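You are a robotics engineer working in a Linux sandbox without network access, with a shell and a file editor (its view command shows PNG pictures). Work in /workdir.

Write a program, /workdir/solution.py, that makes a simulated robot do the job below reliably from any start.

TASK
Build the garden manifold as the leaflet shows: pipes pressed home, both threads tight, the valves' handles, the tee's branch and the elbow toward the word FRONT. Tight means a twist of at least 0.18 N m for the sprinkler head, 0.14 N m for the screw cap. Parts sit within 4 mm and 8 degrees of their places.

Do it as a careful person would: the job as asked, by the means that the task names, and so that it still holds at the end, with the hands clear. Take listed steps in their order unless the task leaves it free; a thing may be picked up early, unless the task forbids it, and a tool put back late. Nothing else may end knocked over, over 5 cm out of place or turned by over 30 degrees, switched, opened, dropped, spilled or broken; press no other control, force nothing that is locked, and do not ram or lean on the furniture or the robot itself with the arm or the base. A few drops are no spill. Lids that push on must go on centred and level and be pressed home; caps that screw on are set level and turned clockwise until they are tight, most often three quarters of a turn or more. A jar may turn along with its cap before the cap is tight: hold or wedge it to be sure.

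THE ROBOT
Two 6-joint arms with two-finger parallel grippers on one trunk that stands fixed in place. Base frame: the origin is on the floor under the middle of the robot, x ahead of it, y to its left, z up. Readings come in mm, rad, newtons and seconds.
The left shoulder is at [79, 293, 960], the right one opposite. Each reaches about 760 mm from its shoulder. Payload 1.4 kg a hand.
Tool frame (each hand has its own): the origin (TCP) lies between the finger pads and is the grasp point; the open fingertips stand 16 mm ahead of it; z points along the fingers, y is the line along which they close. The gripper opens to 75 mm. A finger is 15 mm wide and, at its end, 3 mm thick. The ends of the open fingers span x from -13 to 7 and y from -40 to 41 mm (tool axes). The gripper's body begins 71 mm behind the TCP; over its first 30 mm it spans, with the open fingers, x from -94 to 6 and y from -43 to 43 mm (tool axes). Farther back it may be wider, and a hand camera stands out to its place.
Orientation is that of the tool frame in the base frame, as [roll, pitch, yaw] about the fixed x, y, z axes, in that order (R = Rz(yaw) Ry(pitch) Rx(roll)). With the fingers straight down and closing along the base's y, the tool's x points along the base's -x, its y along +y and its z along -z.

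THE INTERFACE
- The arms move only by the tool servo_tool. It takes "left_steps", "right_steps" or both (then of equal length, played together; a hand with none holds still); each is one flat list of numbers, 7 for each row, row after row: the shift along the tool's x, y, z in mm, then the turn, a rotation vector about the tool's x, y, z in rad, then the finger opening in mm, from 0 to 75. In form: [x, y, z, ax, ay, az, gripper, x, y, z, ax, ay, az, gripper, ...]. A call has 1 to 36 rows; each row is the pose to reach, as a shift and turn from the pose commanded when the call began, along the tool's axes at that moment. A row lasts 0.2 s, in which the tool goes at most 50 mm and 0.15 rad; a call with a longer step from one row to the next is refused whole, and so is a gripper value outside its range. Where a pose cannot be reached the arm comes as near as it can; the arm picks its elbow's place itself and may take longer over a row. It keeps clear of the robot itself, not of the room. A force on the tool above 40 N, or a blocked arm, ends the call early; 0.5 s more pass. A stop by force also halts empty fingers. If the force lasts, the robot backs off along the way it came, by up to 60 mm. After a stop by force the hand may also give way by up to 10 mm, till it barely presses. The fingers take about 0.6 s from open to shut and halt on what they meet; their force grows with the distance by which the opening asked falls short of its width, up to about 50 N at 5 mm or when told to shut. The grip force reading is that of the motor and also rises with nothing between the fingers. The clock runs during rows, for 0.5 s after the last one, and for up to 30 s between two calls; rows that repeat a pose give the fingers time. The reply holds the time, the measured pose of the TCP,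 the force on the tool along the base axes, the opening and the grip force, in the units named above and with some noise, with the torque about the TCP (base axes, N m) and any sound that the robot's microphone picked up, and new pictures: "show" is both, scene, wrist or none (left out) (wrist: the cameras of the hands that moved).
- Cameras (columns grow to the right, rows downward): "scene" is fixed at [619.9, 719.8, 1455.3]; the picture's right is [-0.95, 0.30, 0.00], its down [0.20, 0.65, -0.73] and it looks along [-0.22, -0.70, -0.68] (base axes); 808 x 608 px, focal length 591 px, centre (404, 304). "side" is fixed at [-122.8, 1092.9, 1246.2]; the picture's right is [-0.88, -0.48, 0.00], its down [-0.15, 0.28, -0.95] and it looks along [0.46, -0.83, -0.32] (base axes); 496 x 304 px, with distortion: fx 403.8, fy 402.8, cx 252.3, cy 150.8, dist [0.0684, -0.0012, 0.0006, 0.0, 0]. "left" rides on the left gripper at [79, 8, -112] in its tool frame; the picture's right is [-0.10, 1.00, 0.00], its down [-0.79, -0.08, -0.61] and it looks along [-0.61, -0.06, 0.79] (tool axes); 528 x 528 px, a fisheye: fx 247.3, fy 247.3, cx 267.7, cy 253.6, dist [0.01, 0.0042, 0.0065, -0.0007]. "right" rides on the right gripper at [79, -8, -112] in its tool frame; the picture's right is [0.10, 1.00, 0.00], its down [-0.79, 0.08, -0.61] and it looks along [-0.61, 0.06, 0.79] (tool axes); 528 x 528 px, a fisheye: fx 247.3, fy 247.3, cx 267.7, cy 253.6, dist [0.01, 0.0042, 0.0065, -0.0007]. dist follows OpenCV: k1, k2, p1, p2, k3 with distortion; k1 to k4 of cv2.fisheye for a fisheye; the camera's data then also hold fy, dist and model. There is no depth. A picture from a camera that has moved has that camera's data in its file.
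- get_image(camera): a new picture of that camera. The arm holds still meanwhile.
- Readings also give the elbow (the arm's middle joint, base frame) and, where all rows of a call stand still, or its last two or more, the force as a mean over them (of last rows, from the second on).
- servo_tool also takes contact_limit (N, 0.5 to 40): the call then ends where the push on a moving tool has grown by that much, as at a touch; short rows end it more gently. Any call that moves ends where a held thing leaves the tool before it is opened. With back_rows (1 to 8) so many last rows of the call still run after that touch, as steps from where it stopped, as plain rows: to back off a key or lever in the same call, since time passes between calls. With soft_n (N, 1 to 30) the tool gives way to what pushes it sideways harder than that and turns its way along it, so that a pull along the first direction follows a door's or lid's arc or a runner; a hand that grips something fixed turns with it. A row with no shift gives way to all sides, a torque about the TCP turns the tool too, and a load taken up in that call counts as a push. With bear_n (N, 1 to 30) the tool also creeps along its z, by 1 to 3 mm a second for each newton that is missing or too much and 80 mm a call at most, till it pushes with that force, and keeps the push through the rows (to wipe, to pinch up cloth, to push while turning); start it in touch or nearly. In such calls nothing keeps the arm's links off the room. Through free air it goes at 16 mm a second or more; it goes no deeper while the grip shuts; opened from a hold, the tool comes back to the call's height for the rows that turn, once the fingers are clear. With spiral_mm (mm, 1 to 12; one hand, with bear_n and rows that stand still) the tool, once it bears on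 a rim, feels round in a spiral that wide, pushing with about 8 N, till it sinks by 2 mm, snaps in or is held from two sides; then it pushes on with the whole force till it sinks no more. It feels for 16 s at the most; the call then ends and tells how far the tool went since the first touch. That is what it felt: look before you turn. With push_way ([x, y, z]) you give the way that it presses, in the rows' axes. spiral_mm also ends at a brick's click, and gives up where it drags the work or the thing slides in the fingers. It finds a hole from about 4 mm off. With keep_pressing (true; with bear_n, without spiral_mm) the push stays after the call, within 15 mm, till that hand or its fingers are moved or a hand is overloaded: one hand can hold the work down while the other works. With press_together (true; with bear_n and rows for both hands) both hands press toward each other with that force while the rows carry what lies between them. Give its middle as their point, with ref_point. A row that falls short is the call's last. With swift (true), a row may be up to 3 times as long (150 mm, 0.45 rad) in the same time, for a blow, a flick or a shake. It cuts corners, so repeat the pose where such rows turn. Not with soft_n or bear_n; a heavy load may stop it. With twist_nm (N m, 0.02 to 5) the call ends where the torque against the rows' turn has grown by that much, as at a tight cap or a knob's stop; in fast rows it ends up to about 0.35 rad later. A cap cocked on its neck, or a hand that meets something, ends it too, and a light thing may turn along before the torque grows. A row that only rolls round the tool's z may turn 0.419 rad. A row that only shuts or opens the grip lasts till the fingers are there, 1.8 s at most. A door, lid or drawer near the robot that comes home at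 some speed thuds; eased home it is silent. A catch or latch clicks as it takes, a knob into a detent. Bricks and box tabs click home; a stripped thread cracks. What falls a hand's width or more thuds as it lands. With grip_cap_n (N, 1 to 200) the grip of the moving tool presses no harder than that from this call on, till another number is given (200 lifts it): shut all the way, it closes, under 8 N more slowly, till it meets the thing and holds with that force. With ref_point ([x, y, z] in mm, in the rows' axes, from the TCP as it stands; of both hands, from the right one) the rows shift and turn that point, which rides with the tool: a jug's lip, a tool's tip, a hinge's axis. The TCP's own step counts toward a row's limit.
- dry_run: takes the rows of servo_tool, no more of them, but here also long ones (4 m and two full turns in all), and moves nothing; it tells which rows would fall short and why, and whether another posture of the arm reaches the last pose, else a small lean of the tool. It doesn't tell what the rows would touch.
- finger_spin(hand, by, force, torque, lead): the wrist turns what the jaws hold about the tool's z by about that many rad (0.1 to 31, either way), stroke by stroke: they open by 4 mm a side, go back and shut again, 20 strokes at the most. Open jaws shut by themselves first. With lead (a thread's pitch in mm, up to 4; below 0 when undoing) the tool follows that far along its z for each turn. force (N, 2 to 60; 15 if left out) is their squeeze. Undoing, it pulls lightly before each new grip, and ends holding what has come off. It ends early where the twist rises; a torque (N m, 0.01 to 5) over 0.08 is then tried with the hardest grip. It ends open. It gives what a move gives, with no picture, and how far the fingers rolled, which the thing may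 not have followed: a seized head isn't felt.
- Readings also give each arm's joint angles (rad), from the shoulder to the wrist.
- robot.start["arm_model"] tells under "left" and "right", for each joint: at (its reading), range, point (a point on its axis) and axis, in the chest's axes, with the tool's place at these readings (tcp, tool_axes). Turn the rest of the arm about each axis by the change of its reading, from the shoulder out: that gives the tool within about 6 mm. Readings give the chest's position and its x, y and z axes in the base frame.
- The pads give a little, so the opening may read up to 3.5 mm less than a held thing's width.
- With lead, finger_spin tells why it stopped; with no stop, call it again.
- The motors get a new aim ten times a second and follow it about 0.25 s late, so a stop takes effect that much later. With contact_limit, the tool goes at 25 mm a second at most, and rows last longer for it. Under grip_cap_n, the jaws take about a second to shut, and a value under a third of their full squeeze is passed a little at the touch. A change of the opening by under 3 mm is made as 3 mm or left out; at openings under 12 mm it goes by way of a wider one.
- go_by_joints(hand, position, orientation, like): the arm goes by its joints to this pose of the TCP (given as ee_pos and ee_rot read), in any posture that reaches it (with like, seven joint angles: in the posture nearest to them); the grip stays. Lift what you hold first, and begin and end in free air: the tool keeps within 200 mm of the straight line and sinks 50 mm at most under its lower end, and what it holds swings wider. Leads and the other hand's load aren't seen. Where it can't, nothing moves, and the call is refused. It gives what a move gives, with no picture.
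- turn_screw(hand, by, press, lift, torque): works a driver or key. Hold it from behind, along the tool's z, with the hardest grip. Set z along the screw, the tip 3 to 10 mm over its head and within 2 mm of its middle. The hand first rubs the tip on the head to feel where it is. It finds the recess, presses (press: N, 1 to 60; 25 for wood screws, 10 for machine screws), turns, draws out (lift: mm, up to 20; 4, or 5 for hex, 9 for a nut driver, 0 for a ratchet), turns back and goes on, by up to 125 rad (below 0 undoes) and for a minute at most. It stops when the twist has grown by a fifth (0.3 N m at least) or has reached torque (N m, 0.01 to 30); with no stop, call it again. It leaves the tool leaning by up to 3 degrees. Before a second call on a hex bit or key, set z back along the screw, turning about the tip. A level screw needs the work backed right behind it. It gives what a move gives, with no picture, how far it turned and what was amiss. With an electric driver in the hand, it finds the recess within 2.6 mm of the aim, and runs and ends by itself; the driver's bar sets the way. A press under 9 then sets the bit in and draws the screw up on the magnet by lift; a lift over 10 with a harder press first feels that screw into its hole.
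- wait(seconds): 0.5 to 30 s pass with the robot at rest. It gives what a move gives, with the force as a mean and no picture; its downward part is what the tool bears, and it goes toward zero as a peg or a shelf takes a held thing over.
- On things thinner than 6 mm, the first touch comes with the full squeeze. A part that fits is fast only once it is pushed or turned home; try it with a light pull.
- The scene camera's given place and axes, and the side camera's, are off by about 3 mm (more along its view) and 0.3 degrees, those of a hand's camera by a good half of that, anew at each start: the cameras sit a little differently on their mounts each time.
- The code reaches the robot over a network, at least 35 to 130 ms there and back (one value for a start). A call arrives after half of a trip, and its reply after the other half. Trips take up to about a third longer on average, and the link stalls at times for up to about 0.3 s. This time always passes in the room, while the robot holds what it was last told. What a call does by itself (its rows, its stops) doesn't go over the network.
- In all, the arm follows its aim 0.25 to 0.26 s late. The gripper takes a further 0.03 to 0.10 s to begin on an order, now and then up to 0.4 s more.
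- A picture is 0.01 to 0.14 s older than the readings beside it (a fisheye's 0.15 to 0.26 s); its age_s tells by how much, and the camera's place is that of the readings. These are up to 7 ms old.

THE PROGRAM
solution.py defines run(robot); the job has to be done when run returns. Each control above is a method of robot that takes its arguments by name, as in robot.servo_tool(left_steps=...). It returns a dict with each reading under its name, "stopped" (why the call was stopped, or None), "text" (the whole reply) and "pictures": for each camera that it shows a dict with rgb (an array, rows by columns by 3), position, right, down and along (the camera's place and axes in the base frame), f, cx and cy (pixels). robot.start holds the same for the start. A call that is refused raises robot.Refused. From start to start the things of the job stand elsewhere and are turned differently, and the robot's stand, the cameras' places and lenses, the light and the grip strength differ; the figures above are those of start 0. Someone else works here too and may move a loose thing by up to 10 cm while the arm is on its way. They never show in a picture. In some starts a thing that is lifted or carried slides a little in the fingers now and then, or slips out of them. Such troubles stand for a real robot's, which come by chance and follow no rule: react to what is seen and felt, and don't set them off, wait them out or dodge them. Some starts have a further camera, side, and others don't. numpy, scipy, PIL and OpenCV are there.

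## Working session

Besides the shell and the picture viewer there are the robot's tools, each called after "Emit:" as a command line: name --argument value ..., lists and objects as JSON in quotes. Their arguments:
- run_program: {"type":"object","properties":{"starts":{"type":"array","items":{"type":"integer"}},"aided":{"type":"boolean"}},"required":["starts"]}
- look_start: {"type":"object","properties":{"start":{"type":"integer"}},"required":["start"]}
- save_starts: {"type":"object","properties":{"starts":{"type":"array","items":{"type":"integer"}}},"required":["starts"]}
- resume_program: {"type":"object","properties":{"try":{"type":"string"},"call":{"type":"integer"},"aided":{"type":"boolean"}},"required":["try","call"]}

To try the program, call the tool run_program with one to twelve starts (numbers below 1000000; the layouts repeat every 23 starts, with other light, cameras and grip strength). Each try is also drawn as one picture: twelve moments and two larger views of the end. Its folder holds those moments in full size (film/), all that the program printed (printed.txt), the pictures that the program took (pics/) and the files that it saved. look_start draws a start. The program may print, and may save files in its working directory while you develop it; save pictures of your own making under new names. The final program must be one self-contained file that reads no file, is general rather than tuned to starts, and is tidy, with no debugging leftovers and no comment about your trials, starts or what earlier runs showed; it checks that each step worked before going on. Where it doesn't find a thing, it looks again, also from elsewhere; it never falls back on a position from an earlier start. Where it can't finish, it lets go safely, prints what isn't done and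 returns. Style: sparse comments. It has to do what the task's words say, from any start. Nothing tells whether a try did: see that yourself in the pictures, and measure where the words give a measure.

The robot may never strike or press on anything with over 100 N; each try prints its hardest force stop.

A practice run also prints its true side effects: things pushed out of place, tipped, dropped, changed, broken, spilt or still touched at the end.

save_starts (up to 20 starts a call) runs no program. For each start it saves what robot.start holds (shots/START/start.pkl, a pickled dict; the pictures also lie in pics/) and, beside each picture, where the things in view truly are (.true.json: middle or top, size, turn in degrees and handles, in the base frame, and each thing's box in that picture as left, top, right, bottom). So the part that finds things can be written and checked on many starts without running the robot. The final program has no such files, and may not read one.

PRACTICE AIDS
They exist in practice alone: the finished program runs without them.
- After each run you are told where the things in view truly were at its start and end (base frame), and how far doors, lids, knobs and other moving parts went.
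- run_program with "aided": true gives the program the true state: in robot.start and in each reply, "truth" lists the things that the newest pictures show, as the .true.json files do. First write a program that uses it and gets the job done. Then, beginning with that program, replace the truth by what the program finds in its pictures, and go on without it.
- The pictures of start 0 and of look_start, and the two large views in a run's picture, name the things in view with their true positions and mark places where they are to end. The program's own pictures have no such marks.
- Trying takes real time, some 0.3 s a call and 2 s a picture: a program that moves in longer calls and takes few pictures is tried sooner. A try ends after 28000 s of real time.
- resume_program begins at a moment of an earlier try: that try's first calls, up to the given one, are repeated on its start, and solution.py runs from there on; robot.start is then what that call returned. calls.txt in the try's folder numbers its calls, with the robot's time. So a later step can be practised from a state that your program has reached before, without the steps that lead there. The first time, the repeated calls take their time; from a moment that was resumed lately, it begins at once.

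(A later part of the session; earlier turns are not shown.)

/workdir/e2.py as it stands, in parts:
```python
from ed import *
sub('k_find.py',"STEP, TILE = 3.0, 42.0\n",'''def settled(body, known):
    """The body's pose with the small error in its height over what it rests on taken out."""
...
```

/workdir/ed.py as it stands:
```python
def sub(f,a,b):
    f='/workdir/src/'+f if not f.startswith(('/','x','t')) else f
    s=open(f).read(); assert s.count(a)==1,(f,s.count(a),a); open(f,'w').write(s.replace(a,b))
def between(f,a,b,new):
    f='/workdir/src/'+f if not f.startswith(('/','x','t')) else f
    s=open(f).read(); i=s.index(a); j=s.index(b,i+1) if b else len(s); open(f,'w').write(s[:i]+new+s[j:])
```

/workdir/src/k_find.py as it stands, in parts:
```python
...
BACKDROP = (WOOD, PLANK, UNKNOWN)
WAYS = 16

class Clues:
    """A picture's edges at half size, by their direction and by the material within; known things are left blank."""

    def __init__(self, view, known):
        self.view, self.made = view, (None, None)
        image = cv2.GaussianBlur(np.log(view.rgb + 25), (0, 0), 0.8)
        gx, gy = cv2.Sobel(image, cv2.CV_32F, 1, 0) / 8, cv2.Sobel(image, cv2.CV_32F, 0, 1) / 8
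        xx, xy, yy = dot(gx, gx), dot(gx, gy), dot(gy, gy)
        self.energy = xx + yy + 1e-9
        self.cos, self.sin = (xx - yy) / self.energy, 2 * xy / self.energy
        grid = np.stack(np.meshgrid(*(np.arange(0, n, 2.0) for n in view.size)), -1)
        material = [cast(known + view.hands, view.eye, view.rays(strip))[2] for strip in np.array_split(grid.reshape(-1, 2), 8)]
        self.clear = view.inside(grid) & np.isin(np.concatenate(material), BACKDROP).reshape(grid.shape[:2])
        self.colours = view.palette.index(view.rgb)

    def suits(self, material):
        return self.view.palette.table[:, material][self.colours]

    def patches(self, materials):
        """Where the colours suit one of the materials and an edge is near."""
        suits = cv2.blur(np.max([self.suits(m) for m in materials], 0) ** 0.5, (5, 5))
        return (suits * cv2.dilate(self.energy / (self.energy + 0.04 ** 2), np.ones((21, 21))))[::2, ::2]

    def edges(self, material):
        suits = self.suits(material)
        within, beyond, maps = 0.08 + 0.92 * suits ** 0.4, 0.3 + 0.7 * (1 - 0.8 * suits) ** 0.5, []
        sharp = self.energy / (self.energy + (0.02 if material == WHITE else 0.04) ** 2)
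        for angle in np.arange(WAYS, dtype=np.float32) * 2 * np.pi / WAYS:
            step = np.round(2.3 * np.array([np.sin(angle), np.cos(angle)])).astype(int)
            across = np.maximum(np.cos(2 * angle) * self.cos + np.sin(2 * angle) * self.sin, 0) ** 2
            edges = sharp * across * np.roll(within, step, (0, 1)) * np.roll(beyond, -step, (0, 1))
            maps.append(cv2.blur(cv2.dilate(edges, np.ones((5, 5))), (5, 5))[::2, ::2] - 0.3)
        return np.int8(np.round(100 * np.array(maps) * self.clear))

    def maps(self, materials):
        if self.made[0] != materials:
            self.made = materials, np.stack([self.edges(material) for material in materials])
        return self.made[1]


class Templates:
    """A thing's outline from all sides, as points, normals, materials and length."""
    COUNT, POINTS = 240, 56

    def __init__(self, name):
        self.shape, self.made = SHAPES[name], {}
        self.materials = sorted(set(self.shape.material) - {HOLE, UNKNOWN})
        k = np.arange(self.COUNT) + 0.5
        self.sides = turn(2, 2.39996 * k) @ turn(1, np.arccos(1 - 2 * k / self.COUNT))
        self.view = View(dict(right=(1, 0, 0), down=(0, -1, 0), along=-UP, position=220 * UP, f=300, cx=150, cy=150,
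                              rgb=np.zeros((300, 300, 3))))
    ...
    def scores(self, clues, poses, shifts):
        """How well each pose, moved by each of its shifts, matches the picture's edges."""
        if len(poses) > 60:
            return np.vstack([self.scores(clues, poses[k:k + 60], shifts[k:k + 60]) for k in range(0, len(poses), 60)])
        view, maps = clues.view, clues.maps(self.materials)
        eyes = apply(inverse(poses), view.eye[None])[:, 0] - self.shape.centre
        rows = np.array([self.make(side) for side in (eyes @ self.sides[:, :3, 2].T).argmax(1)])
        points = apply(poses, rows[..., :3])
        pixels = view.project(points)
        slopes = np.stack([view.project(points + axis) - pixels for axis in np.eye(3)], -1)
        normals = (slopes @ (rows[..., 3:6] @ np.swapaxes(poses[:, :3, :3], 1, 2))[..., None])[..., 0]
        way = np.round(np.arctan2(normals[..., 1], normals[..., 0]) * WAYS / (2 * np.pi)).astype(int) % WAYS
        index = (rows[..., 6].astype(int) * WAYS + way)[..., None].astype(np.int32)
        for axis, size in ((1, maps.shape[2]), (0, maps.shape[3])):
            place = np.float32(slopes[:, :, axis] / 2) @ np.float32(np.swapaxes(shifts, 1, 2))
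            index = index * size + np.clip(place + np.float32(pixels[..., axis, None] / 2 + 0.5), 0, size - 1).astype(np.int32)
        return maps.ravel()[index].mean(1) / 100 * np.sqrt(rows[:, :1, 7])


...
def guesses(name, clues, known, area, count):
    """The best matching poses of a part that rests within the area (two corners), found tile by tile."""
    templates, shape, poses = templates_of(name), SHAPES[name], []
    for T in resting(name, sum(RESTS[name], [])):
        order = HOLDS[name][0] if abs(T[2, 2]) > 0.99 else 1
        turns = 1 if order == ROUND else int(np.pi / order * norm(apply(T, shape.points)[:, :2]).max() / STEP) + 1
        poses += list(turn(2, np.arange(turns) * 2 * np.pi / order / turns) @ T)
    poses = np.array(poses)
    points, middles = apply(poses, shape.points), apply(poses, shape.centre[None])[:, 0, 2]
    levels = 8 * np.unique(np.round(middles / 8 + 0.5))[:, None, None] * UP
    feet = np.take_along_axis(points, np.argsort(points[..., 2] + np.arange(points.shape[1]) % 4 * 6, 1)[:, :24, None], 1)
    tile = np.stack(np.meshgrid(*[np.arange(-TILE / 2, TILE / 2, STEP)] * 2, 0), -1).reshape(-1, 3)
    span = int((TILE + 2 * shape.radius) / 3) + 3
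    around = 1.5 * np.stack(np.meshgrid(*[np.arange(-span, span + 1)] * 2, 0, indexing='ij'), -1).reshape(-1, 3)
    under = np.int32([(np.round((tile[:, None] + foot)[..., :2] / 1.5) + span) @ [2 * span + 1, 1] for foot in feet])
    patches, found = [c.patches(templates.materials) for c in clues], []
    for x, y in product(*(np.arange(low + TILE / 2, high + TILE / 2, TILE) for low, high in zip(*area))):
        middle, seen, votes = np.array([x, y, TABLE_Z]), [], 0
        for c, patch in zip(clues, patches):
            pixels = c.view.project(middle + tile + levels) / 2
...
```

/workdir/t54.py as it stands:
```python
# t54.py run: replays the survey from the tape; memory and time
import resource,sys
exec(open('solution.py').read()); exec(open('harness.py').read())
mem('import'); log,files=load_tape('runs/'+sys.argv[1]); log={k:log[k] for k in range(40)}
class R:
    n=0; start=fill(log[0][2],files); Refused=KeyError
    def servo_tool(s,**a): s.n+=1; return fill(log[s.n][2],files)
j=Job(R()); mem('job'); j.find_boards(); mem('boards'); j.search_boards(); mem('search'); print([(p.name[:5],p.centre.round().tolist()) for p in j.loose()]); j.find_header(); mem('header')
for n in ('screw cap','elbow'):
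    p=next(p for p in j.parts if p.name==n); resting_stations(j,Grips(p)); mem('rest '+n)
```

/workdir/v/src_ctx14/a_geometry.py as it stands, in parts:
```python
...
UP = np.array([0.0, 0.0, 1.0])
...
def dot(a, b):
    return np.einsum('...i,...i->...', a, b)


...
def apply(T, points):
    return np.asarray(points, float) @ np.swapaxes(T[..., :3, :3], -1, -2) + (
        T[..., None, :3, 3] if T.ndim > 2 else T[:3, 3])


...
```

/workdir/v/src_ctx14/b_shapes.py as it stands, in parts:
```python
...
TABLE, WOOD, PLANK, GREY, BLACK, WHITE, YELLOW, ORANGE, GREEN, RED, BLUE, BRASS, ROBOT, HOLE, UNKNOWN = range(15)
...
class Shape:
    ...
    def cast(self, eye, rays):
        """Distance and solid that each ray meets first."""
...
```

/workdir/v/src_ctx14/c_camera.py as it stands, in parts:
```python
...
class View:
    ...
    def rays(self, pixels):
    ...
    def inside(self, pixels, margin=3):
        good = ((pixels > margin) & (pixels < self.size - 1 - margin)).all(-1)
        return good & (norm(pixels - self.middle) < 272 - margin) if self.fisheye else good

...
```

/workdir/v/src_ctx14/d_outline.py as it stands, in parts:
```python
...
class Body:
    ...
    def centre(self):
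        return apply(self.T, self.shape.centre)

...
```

```bash
cd /workdir; cat > e.py <<'EOF'
from ed import *
between('k_find.py','class Clues:','\n\nclass Templates','''class Clues:
    """A picture's edges at half size, by their direction and by the material within; known things are left blank."""

    def __init__(self, view, known):
        self.view, self.made = view, (None, None)
        grid = np.stack(np.meshgrid(*(np.arange(0, n, 2.0) for n in view.size)), -1)
        material = [cast(known + view.hands, view.eye, view.rays(strip))[2] for strip in np.array_split(grid.reshape(-1, 2), 16)]
        self.clear = view.inside(grid) & np.isin(np.concatenate(material), BACKDROP).reshape(grid.shape[:2])

    def gradients(self):
        """The edges' energy, and the cosine and sine of twice their direction."""
        image = cv2.GaussianBlur(np.log(self.view.rgb + 25), (0, 0), 0.8)
        gx, gy = cv2.Sobel(image, cv2.CV_32F, 1, 0) / 8, cv2.Sobel(image, cv2.CV_32F, 0, 1) / 8
        xx, xy, yy = dot(gx, gx), dot(gx, gy), dot(gy, gy) + 1e-9
        return xx + yy, (xx - yy) / (xx + yy), 2 * xy / (xx + yy)

    def patches(self, materials):
        """Where the colours suit one of the materials and an edge is near."""
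        suits, energy = [self.view.palette.suits(self.view.rgb, material) for material in materials], self.gradients()[0]
        near = cv2.dilate(energy / (energy + 0.04 ** 2), np.ones((21, 21)))
        return cv2.blur(np.max(suits, 0) ** 0.5, (5, 5))[::2, ::2] * near[::2, ::2]

    def edges(self, material):
        suits, (energy, cos, sin) = self.view.palette.suits(self.view.rgb, material), self.gradients()
        within, beyond, maps = 0.08 + 0.92 * suits ** 0.4, 0.3 + 0.7 * (1 - 0.8 * suits) ** 0.5, []
        sharp = energy / (energy + (0.02 if material == WHITE else 0.04) ** 2)
        for angle in np.arange(WAYS, dtype=np.float32) * 2 * np.pi / WAYS:
            step = np.round(2.3 * np.array([np.sin(angle), np.cos(angle)])).astype(int)
            across = np.maximum(np.cos(2 * angle) * cos + np.sin(2 * angle) * sin, 0) ** 2
            edges = sharp * across * np.roll(within, step, (0, 1)) * np.roll(beyond, -step, (0, 1))
            edges = cv2.blur(cv2.dilate(edges, np.ones((5, 5))), (5, 5))[::2, ::2]
            maps.append(np.int8(np.round(100 * (edges - 0.3) * self.clear)))
        return maps

    def maps(self, materials):
        if self.made[0] != materials:
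            self.made = materials, np.array([self.edges(material) for material in materials])
        return self.made[1]
''')
sub('k_find.py',"""    points, middles = apply(poses, shape.points), apply(poses, shape.centre[None])[:, 0, 2]
    levels = 8 * np.unique(np.round(middles / 8 + 0.5))[:, None, None] * UP
    feet = np.take_along_axis(points, np.argsort(points[..., 2] + np.arange(points.shape[1]) % 4 * 6, 1)[:, :24, None], 1)
""","""    levels = 8 * np.unique(np.round(apply(poses, shape.centre[None])[:, 0, 2] / 8 + 0.5))[:, None, None] * UP
    feet = np.array([points[np.argsort(points[:, 2] + np.arange(len(points)) % 4 * 6)[:24]]
                     for points in (apply(T, shape.points) for T in poses)])
""")
sub('k_find.py',"""        if len(poses) > 60:
            return np.vstack([self.scores(clues, poses[k:k + 60], shifts[k:k + 60]) for k in range(0, len(poses), 60)])
""","""        if len(poses) > 32:
            return np.vstack([self.scores(clues, poses[k:k + 32], shifts[k:k + 32]) for k in range(0, len(poses), 32)])
""")
EOF
python e.py; ./mk.sh; python t54.py 033_start144 | cut -c1-200
```

```text
import peak 99 now ['51', '48'] cpu 1
job peak 119 now ['61', '51'] cpu 1
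boards peak 175 now ['121', '54'] cpu 10
search peak 250 now ['172', '55'] cpu 134
[('screw', [493.0, -529.0, 736.0]), ('adapt', [432.0, -237.0, 746.0]), ('blue ', [501.0, -357.0, 767.0]), ('red v', [501.0, -412.0, 767.0]), ('tee', [496.0, -467.0, 768.0]), ('washe', [325.0, -357.0, 
header peak 250 now ['173', '55'] cpu 140
rest screw cap peak 250 now ['173', '55'] cpu 140
rest elbow peak 250 now ['174', '55'] cpu 141
```

```bash
cd /workdir && cat go.sh && cat mk.sh && cat v/skip.py && wc -l src/*.py && ls runs | tail -20 && free -m && df -h /workdir | tail -1
```

```text
#!/bin/bash
# go.sh [run call] [extra.py..]: traced solution.py, resumed if run and call are given
if [[ "$1" =~ ^[0-9] ]]; then echo "RESUME=('/workdir/runs/$1',$2)" > v/resume.py; shift 2; else echo "RESUME=()" > v/resume.py; fi
./mk.sh harness.py v/resume.py "$@" trace.py
#!/bin/bash
# mk.sh experiment.py : solution.py = src + experiment
cat src/*.py > solution.py; for f in "$@"; do echo >> solution.py; echo >> solution.py; cat $f >> solution.py; done
python -c "import ast;ast.parse(open('solution.py').read())"
SKIP=True
PROFILE=(139,)
    91 src/a_geometry.py
   147 src/b_shapes.py
    90 src/bb_parts.py
    65 src/c_camera.py
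    86 src/cc_colour.py
    76 src/d_outline.py
    54 src/e_kinematics.py
    72 src/f_match.py
   133 src/g_world.py
   243 src/h_arm.py
    64 src/i_clear.py
   112 src/j_grips.py
   296 src/k_find.py
    66 src/l_paths.py
   252 src/m_cell.py
   175 src/n_routes.py
    54 src/o_joints.py
   186 src/p_hands.py
   312 src/q_fit.py
   172 src/r_job.py
  2746 total
030_start120
030_start122
031_start115
031_start117
031_start119
031_start120
031_start122
031_start124
031_start126
032_start119
033_start127
033_start130
033_start131
033_start133
033_start135
033_start137
033_start139
033_start141
033_start144
033_start149
               total        used        free      shared  buff/cache   available
Mem:            3984         318        3348          13         559        3665
Swap:              0           0           0
/dev/vda        252G  8.7G   73G  11% /
```

```bash
cd /workdir && cat src/r_job.py
```

```text
# ---------------------------------------------------------------- the job

class Job(Fitter):

    def __init__(self, robot):
        super().__init__(robot)
        self.goals, tops = [], {}
        for name, outlet in LEAFLET:
            self.goals.append(Goal(self.header, name, outlet, tops.get(outlet)))
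            if name != 'washer':
                tops[outlet] = self.goals[-1]

    def advance(self, goal):
        """Takes a part that suits the goal one step nearer to it."""
        for arm in self.arms:
            if self.held(arm) and self.held(arm).name != goal.name:
                self.put_away(arm)
        parts = [part for part in self.parts if isinstance(part.holder, Arm)]
        parts = parts or [part for part in self.loose() if part.name == goal.name]
        if not parts:
            return self.seek(goal.name)
        (_, route), part = min(((plan(self, part, goal), part) for part in parts), key=lambda option: option[0][0])
        if not route:
            if part in self.just_found:
                self.disown(part)
            elif not part.holder:
                if goal.troubles % 2 and self.make_room(part):
                    return
                self.mislay(part)
            raise Trouble('no way to bring the %s to its place' % goal.name)
        station, (side, k, grip) = route[0]
        if not part.holder:
            self.take(part, station, side, k, grip)
        elif station.work:
            (self.hook_on if goal.name == 'washer' else self.enter)(goal, part, side, k)
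        else:
            self.set_down(part, station, side, k, grip)

    def make_room(self, part):
        """Takes away a neighbour that may be in the way of taking this part."""
        for other in sorted(self.loose(), key=lambda other: norm(other.centre - part.centre))[1:]:
            if norm(other.centre - part.centre) < 130:
                start = start_station(self, Grips(other))
                cost, choice = cheapest([start])
                if np.isfinite(cost):
                    self.take(other, start, *choice)
                    return True

    def seek(self, name):
        """Looks for a missing part where it was last seen, and then all over the table."""
        parts = [part for part in self.parts if part.name == name and part not in self.world.bodies]
        areas = [around(self.last_seen[part], 135) for part in parts if part in self.last_seen]
        (x0, y0), (x1, y1) = self.table
        areas += [np.array([[x0, y], [x1, y + (y1 - y0) / 3]]) for y in np.linspace(y0, y1, 4)[:3]]
        for area in areas:
            lost = self.search(parts, area)
            self.just_found = [part for part in parts if part not in lost]
            if self.just_found:
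                return
        self.decoys, self.slant = [], 0.2 - 1.5 * np.clip(self.slant, -0.4, 0.4)
        raise Lost('the %s was not found' % name)

    def recover(self, goal):
        """After a mishap, frees the hands from the manifold and makes sure where things are."""
        touched = goal.part is not None
        for arm in self.arms:
            part = self.held(arm)
            touched |= norm(apply(inverse(self.header.T), arm.T[:3, 3]) / (330, 150, 350)) < 1
            if part and arm.slipped():
                self.mislay(part)
            elif part and part is goal.part:
                with suppress(Trouble):
                    self.leave(goal)
            elif arm.strained() or (part and norm(goal.miss(part)) < 20):
                with suppress(NoWay):
                    arm.go(shifted(arm.T @ pose([0, 0, 0 if part else -BACK]), 20 * UP), pace=6)
            if not self.held(arm) and arm.opening < 35:
                arm.hold(45, rows=1)
        self.park_both()
        if touched or self.header not in self.world.bodies:
            self.find_header()
            self.inspect(goal.outlet)
        for arm in self.arms:
            if self.held(arm) and goal.troubles % 2 == 0:
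                self.put_away(arm)

    def inspect(self, outlet):
        """Looks from two sides at what stands on an outlet; the goals that are not met are open again."""
        goals = [goal for goal in self.goals if goal.outlet == outlet and goal.part in self.world.bodies
                 and isinstance(goal.part.holder, Body)]
        if not goals:
            return
        self.world.doubt(self.header, NUDGE)
        views = self.look_at([(goals[-1].part.T[:3, 3] - 15 * UP, swing, 0.6, 170) for swing in (-0.5, 0.5)])
        seen = False
        for goal in goals[::-1]:
            seen |= goal.snapped
            if not seen or HOLDS[goal.name][0] == 1:
                seen = self.find_fitted(goal, views) or seen
            if not seen:
                self.mislay(goal.part)
            goal.done = goal.done and seen and abs(goal.askew(goal.part)) < ASKEW + 2 * DEG

    def install(self, goal):
        mishap, self.failed = False, []
        for _ in range(60):
            try:
                if mishap:
                    mishap = False
                    self.recover(goal)
                if goal.parent not in self.world.bodies:
                    return
                if goal.part not in self.world.bodies:
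                    goal.part = None
                    self.advance(goal)
                    continue
                {'screw cap': self.screw_tight, 'sprinkler head': self.screw_tight,
                 'washer': self.seat_washer}.get(goal.name, self.press_home)(goal)
                goal.done = True
                return
            except Trouble as trouble:
                mishap, goal.troubles = True, goal.troubles + (3 if isinstance(trouble, Lost) else 1)
                self.failed, self.trying = self.failed + self.trying, []
                if goal.troubles > 11:
                    raise
        raise Trouble('the %s does not get to its place' % goal.name)

    def survey(self):
        self.find_boards()
        self.search_boards()
        self.find_header()
        for part in self.loose():
            if overlap(part, self.header) > 0.1:
                self.mislay(part)
        for name in sorted({part.name for part in self.parts if part not in self.world.bodies}):
            with suppress(Trouble):
                self.seek(name)

    def open_goals(self):
        return [goal for goal in self.goals if not goal.done]

    def build(self):
        for _ in range(6):
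            while self.open_goals():
                self.install(self.open_goals()[0])
            for outlet in range(len(OUTLETS)):
                self.inspect(outlet)
            if not self.open_goals():
                return
        raise Trouble('the parts do not stay in their places')

    def withdraw(self):
        """Sets down what a hand still has, and takes both hands away."""
        for arm in self.arms:
            if self.held(arm):
                with suppress(Trouble):
                    self.put_away(arm)
        self.park_both()


def run(robot):
    job = Job(robot)
    for steps in ((job.survey, job.build), (job.withdraw,)):
        try:
            for step in steps:
                step()
        except (Trouble, robot.Refused) as trouble:
            print('Stopped: %s.' % trouble)
    if job.open_goals():
        print('Not done: %s.' % ', '.join(goal.name for goal in job.open_goals()))
```

```bash
cd /workdir && cat harness.py trace.py
```

```text
import pickle,hashlib,glob,os,time,traceback,sys
np.set_printoptions(precision=2,suppress=True,linewidth=170)
def _strip(r):
    r=dict(r)
    if r.get('pictures'): r['pictures']={c:{**p,'rgb':hashlib.md5(np.ascontiguousarray(p['rgb']).tobytes()).hexdigest()} for c,p in r['pictures'].items()}
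    return r
def load_tape(folder):
    log=pickle.load(open(folder+'/tape.pkl','rb'))
    if not os.path.exists(folder+'/hash.pkl'): pickle.dump({hashlib.md5(np.ascontiguousarray(cv2.imread(f)[:,:,::-1]).tobytes()).hexdigest():os.path.abspath(f) for f in glob.glob(folder+'/pics/*.png')},open(folder+'/hash.pkl','wb'))
    return log,pickle.load(open(folder+'/hash.pkl','rb'))
def fill(r,files): return _fill(r,files)
def _fill(r,files):
    r=dict(r)
    if r.get('pictures'): r['pictures']={c:{**p,'rgb':np.ascontiguousarray(cv2.imread(files[p['rgb']])[:,:,::-1])} for c,p in r['pictures'].items()}
    return r
class TapeEnd(BaseException): pass
class Tape:
    def __init__(self,robot,n=0):
        self.robot=robot; self.n=n; self.Refused=robot.Refused; self.start=self.last=robot.start; self.log={n:['start',{},_strip(robot.start)]}
    def __getattr__(self,name):
        if name.startswith('_'): raise AttributeError(name)
        def call(**args):
            if self.last['clock']>globals().get('CLOCK',3900): raise TapeEnd
            self.n+=1
            try: r=getattr(self.robot,name)(**args)
            except self.Refused as x: self.log[self.n]=[name,args,str(x)]; raise
            self.log[self.n]=[name,args,_strip(r)]; self.last={**self.last,**r} if name!='dry_run' else self.last; return r
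        return call
    def save(self): pickle.dump(self.log,open('tape.pkl','wb'))
class _P(pickle.Pickler):
    def persistent_id(s,o):
        if isinstance(o,type) and globals().get(o.__name__) is o: return ('c',o.__name__)
        if isinstance(o,Shape):
            for n,v in SHAPES.items():
                if v is o: return ('s',n)
        if isinstance(o,Tape): return ('r',0)
        if isinstance(o,View): return ('v',0)
        if isinstance(o,Palette): return ('p',tuple(o.white))
def snapshot(job,f): _P(open(f,'wb')).dump(job)
def restore(f,robot=None):
    class U(pickle.Unpickler):
        def persistent_load(s,k): return {'c':lambda:globals()[k[1]],'s':lambda:SHAPES[k[1]],'r':lambda:robot,'v':lambda:None,'p':lambda:Palette(np.array(k[1]))}[k[0]]()
    return U(open(f,'rb')).load()
def said(r): return ' | '.join(l for l in r['text'].split('\n') if 'joints allow' not in l and not l.startswith(('left_','right_','clock','chest','truth','[','{',' ')))[:400]
_restore=restore
def restore(f,robot=None):
    j=_restore(f,robot)
    for k in ('trying','failed'): j.__dict__.setdefault(k,[])
    j.__dict__.setdefault('slant',0.3)
    for a in j.arms: a.__dict__.setdefault('leant',None)
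    return j
import sys
NAMES={'manifold header':'header','threaded adaptor':'adaptor','rubber washer':'washer','blue-handled stop valve':'blue valve','red-handled stop valve':'red valve','banded tee':'tee','spout elbow':'elbow'}
TR={'goal':None,'job':None,'tape':None,'part':None,'depth':0}
def _f(v,n=1): return '('+' '.join('%.*f'%(n,x) for x in v)+')'
def _truth(name,near=None):
    T=[t for t in TR['tape'].last.get('truth') or [] if NAMES.get(t['name'],t['name'])==name]
    if not T: return ''
    t=min(T,key=lambda t:norm(np.array(t['centre'])-near))
    return ' T%s t%s y%s'%(_f(np.array(t['centre'])-near),t['tilt'],t['yaw'])
def _wrap(cls,name,show=None):
    f=getattr(cls,name)
    def g(self,*a,**k):
        print('%s>%s #%d t=%.0f'%(' '*TR['depth'],name,TR['tape'].n,TR['tape'].last['clock']),show(self,*a,**k) if show else ''); TR['depth']+=1
        try: return f(self,*a,**k)
        except Trouble as e:
            if not hasattr(e,'told'): print('!!TROUBLE',name,TR['tape'].n,e); e.told=1
            raise
        finally: TR['depth']-=1
    setattr(cls,name,g)
def _ti(self,*a): Exception.__init__(self,*a); print('  (raised: %s)'%a[0]) if not isinstance(self,NoWay) else None
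Trouble.__init__=_ti
def _set(key,v): TR[key]=v; return ''
def _how(c,part,st,side,k,g):
    T=st.poses[k]@st.grips.tools[g]; TR['part']=part
    return '%s %s at%s axis%s tilt%d reach%d grip%s cost%.1f play%d'%(part.name,'LR'[side],_f(st.poses[k][:3,3],0),_f(st.poses[k][:3,2]),np.degrees(np.arccos(-T[2,2])),norm(T[:2,3]-shoulder(c.arms[side].hand)[:2]),_f(st.grips.tools[g][:3,3],0),st.cost[side,k,g],st.play[side,k,g])
_wrap(Job,'install',lambda s,g:_set('goal',g)+_set('job',s)+'== '+g.name)
_wrap(Job,'grab',_how); _wrap(Job,'set_down',_how)
for _n in ('find_boards','find_header','enter','hook_on','press_home','screw_tight','seat_washer','regain','recover','seek','leave','regrip','withdraw','inspect','put_away'):
    if hasattr(Job,_n): _wrap(Job,_n)
def _sw(c,goal,st,worth,sweep):
    TR['part']=goal.part
    return 'worth %.1f steps %d '%(worth,sweep[3])+_how(c,goal.part,st,*sweep[:3]) if sweep else ''
_wrap(Job,'tighten',_sw)
_wrap(Job,'reach_for',lambda s,arm,part,grip,o:(_set('part',part)+'hold %s tilt%d'%(arm.hand,np.degrees(np.arccos(-(part.T@grip)[2,2]))) if part.name=='adaptor' and part.holder else ''))
_ff=Job.find_fitted
def _ff2(self,goal,views):
    r=_ff(self,goal,views); p=goal.part; t,l=evidence(p,views,[b for b in self.world.bodies if b is not p]); print('   fitted',p.name,r,'sure %d'%(100*t/(l+40)),'miss',_f(goal.miss(p)),'askew %.1f'%np.degrees(goal.askew(p)),_truth(p.name,p.centre),'|',_truth('header',self.header.centre)); return r
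Job.find_fitted=_ff2
_search=Job.search
def _s(self,parts,area):
    t=time.process_time(); print('>search',TR['tape'].n,[p.name for p in parts],np.array(area).round().tolist()); r=_search(self,parts,area)
    print('  searched %.0fs'%(time.process_time()-t),TR['tape'].n,'missing',[p.name for p in r],'; '.join('%s%s%s'%(p.name[:5],_f(p.centre,0),'' if p.T[2,2]>.99 else _f(p.T[:3,2])) for p in parts if p not in r)); return r
Job.search=_s
_find=find
def find(*a):
    r=_find(*a); print('   find',' '.join('%s%s%d'%(b.name[:5],_f(b.centre[:2],0),100*b.sureness) for b in r)); return r
_lk=Job.likeliest
def _lk2(self,arm,part,e,views):
    s,b=_lk(self,arm,part,e,views); now=_sure(self,part,*views)
    if s>now and apart(b,part)>3: print('   likeliest %.2f vs %.2f (%d) apart %.0f'%(s,now,len(views),apart(b,part)),_truth(part.name,part.centre),'->',_truth(part.name,b.centre))
    return s,b
Job.likeliest=_lk2
_sure=Job.sureness
def _su(self,b,*v):
    r=_sure(self,b,*v); print('      sure %s %d (%d)'%(b.name,100*r,len(v))); return r
_sb=Job.stand_by
def _sb2(self,arm,part,*b):
    t=time.process_time(); _sb(self,arm,part,*b); o=self.other(arm)
    print('   standby %.1fs'%(time.process_time()-t),'dist %.0f angle %.0f'%(norm(o.camera()[:3,3]-part.centre),np.degrees(angle_between(o.camera()[:3,3]-part.centre,arm.camera()[:3,3]-part.centre))) if self.watcher else 'NONE')
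Job.stand_by=_sb2
_go=Arm.go
def _go2(self,*p,**k): TR['aim']=p[-1]; return _go(self,*p,**k)
Arm.go=_go2
Job.sureness=_su
_send=Arm.send
def _sd(self,commands,passed=(),opening=None,look=False,**o):
    r=_send(self,commands,passed,opening,look,**o); tape=TR['tape']; fr=sys._getframe(1); names=[]
    while fr and len(names)<2:
        if fr.f_code.co_name not in ('follow','go','move','hold','g','_sd','look','send'): names.append(fr.f_code.co_name+(str(fr.f_locals['force']) if fr.f_code.co_name=='pulse' else ''))
        fr=fr.f_back
    s='    %d%s %s g%.1f F%s Tz%.2f'%(tape.n,self.hand[0],'<'.join(names),self.gap,_f(self.force,0),self.torque[2]); p,g=TR['part'],TR['goal']
    if p is not None and g and p in self.world.bodies:
        m=g.miss(p)
        if norm(m)<60: s+=' miss'+_f(m)+' lean%.1f'%np.degrees(angle_between(p.T[:3,2],UP))+(' askew%.1f'%np.degrees(g.askew(p)) if HOLDS[p.name][0]==1 else '')
        if isinstance(p.holder,Arm) and look: s+=' hand'+_f(apply(inverse(p.holder.T),p.centre))
        if look: s+=' s%d'%(100*self.support.get(p,(0,0))[0])+_truth(p.name,p.centre)
        if look and norm(m)<60: s+=' |%d'%(100*self.support.get(g.parent,(0,0))[0])+_truth('header',g.header.centre)
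    if TR.get('aim') is not None and names[0] in ('let_go','tighten'): s+=' land'+_f((self.T-TR['aim'])[:3,3],0)
    TR['aim']=None
    if tape.log[tape.n][2].get('heard'): s+=' HEARD %s'%tape.last['heard']
    if self.stopped: s+=' STOP '+str(self.stopped)[:110]
    print(s); return r
Arm.send=_sd
_obs=World.observe
def _ob(self,arm,view,*a,**k):
    r=_obs(self,arm,view,*a,**k); t=TR['tape']; t.log[t.n][3:]=[dict(hand=arm.hand,view=view.T,tool=arm.T,gap=arm.gap,white=arm.palette.white,bodies=[(b.name,b.T,b.holder is arm) for b in self.bodies])]; return r
World.observe=_ob
def _snap(name):
    f=getattr(Job,name)
    def g(self,*a,**k): snapshot(self,'s%d.pkl'%TR['tape'].n); return f(self,*a,**k)
    setattr(Job,name,g)
for _n in ('advance','press_home','screw_tight','seat_washer'): _snap(_n)
if RESUME:
    def _init(self,robot):
        self.__dict__=restore('%s/s%d.pkl'%RESUME,robot).__dict__; TR['part']=next((p for p in self.parts if isinstance(p.holder,Arm)),None)
    Job.__init__=_init; Job.survey=lambda self:None
_inst=Job.install
def _i(self,goal):
    if TR['tape'].last['clock']>globals().get('CLOCK',3900): raise TapeEnd
    try: _inst(self,goal)
    except Trouble as e:
        if not globals().get('SKIP'): raise
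        print('!!SKIPPED',goal.name,goal.outlet,e); TR.setdefault('skipped',[]).append(goal.name)
        self.goals=[g for g in self.goals if g.outlet!=goal.outlet or g.done]
        with suppress(Trouble): self.recover(goal)
Job.install=_i
_build=Job.build
def _b(self):
    goals=self.goals; self.goals=goals[:globals().get('UPTO',99)]
    try: _build(self)
    finally: self.goals=goals; snapshot(self,'end.pkl')
Job.build=_b
_run=run
def run(robot):
    if 'SPECIAL' in globals() and SPECIAL(robot): return
    robot=TR['tape']=Tape(robot,*RESUME[1:]); out=sys.stdout; sys.stdout=open('out.txt','w',buffering=1); t=time.process_time()
    prof=None
    if any(os.getcwd().endswith(str(s)) for s in globals().get('PROFILE',())): import cProfile; prof=cProfile.Profile(time.process_time); prof.enable()
    try: _run(robot)
    except TapeEnd: pass
    except Exception: traceback.print_exc(file=sys.stdout); print('CRASH',file=out)
    if prof: prof.disable(); prof.dump_stats('prof.out')
    print('END calls',robot.n,'clock',robot.last['clock'],'cpu %.0f'%(time.process_time()-t),'rss',__import__('resource').getrusage(0).ru_maxrss//1000); sys.stdout=out; robot.save(); print('troubles',[(g.name,g.troubles) for g in TR['job'].goals if g.troubles] if TR['job'] else None,'skipped',TR.get('skipped'),'open',[g.name for g in TR['job'].goals if not g.done] if TR['job'] else None)
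```

```bash
cd /workdir && cp -r src v/src_ctx15 && echo "SKIP=True" > v/skip.py && ./go.sh v/skip.py && (nohup sh -c 'while true; do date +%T; free -m | sed -n 2p; uptime; sleep 120; done' > v/mem.log 2>&1 &)
```

```text
(no output)
```

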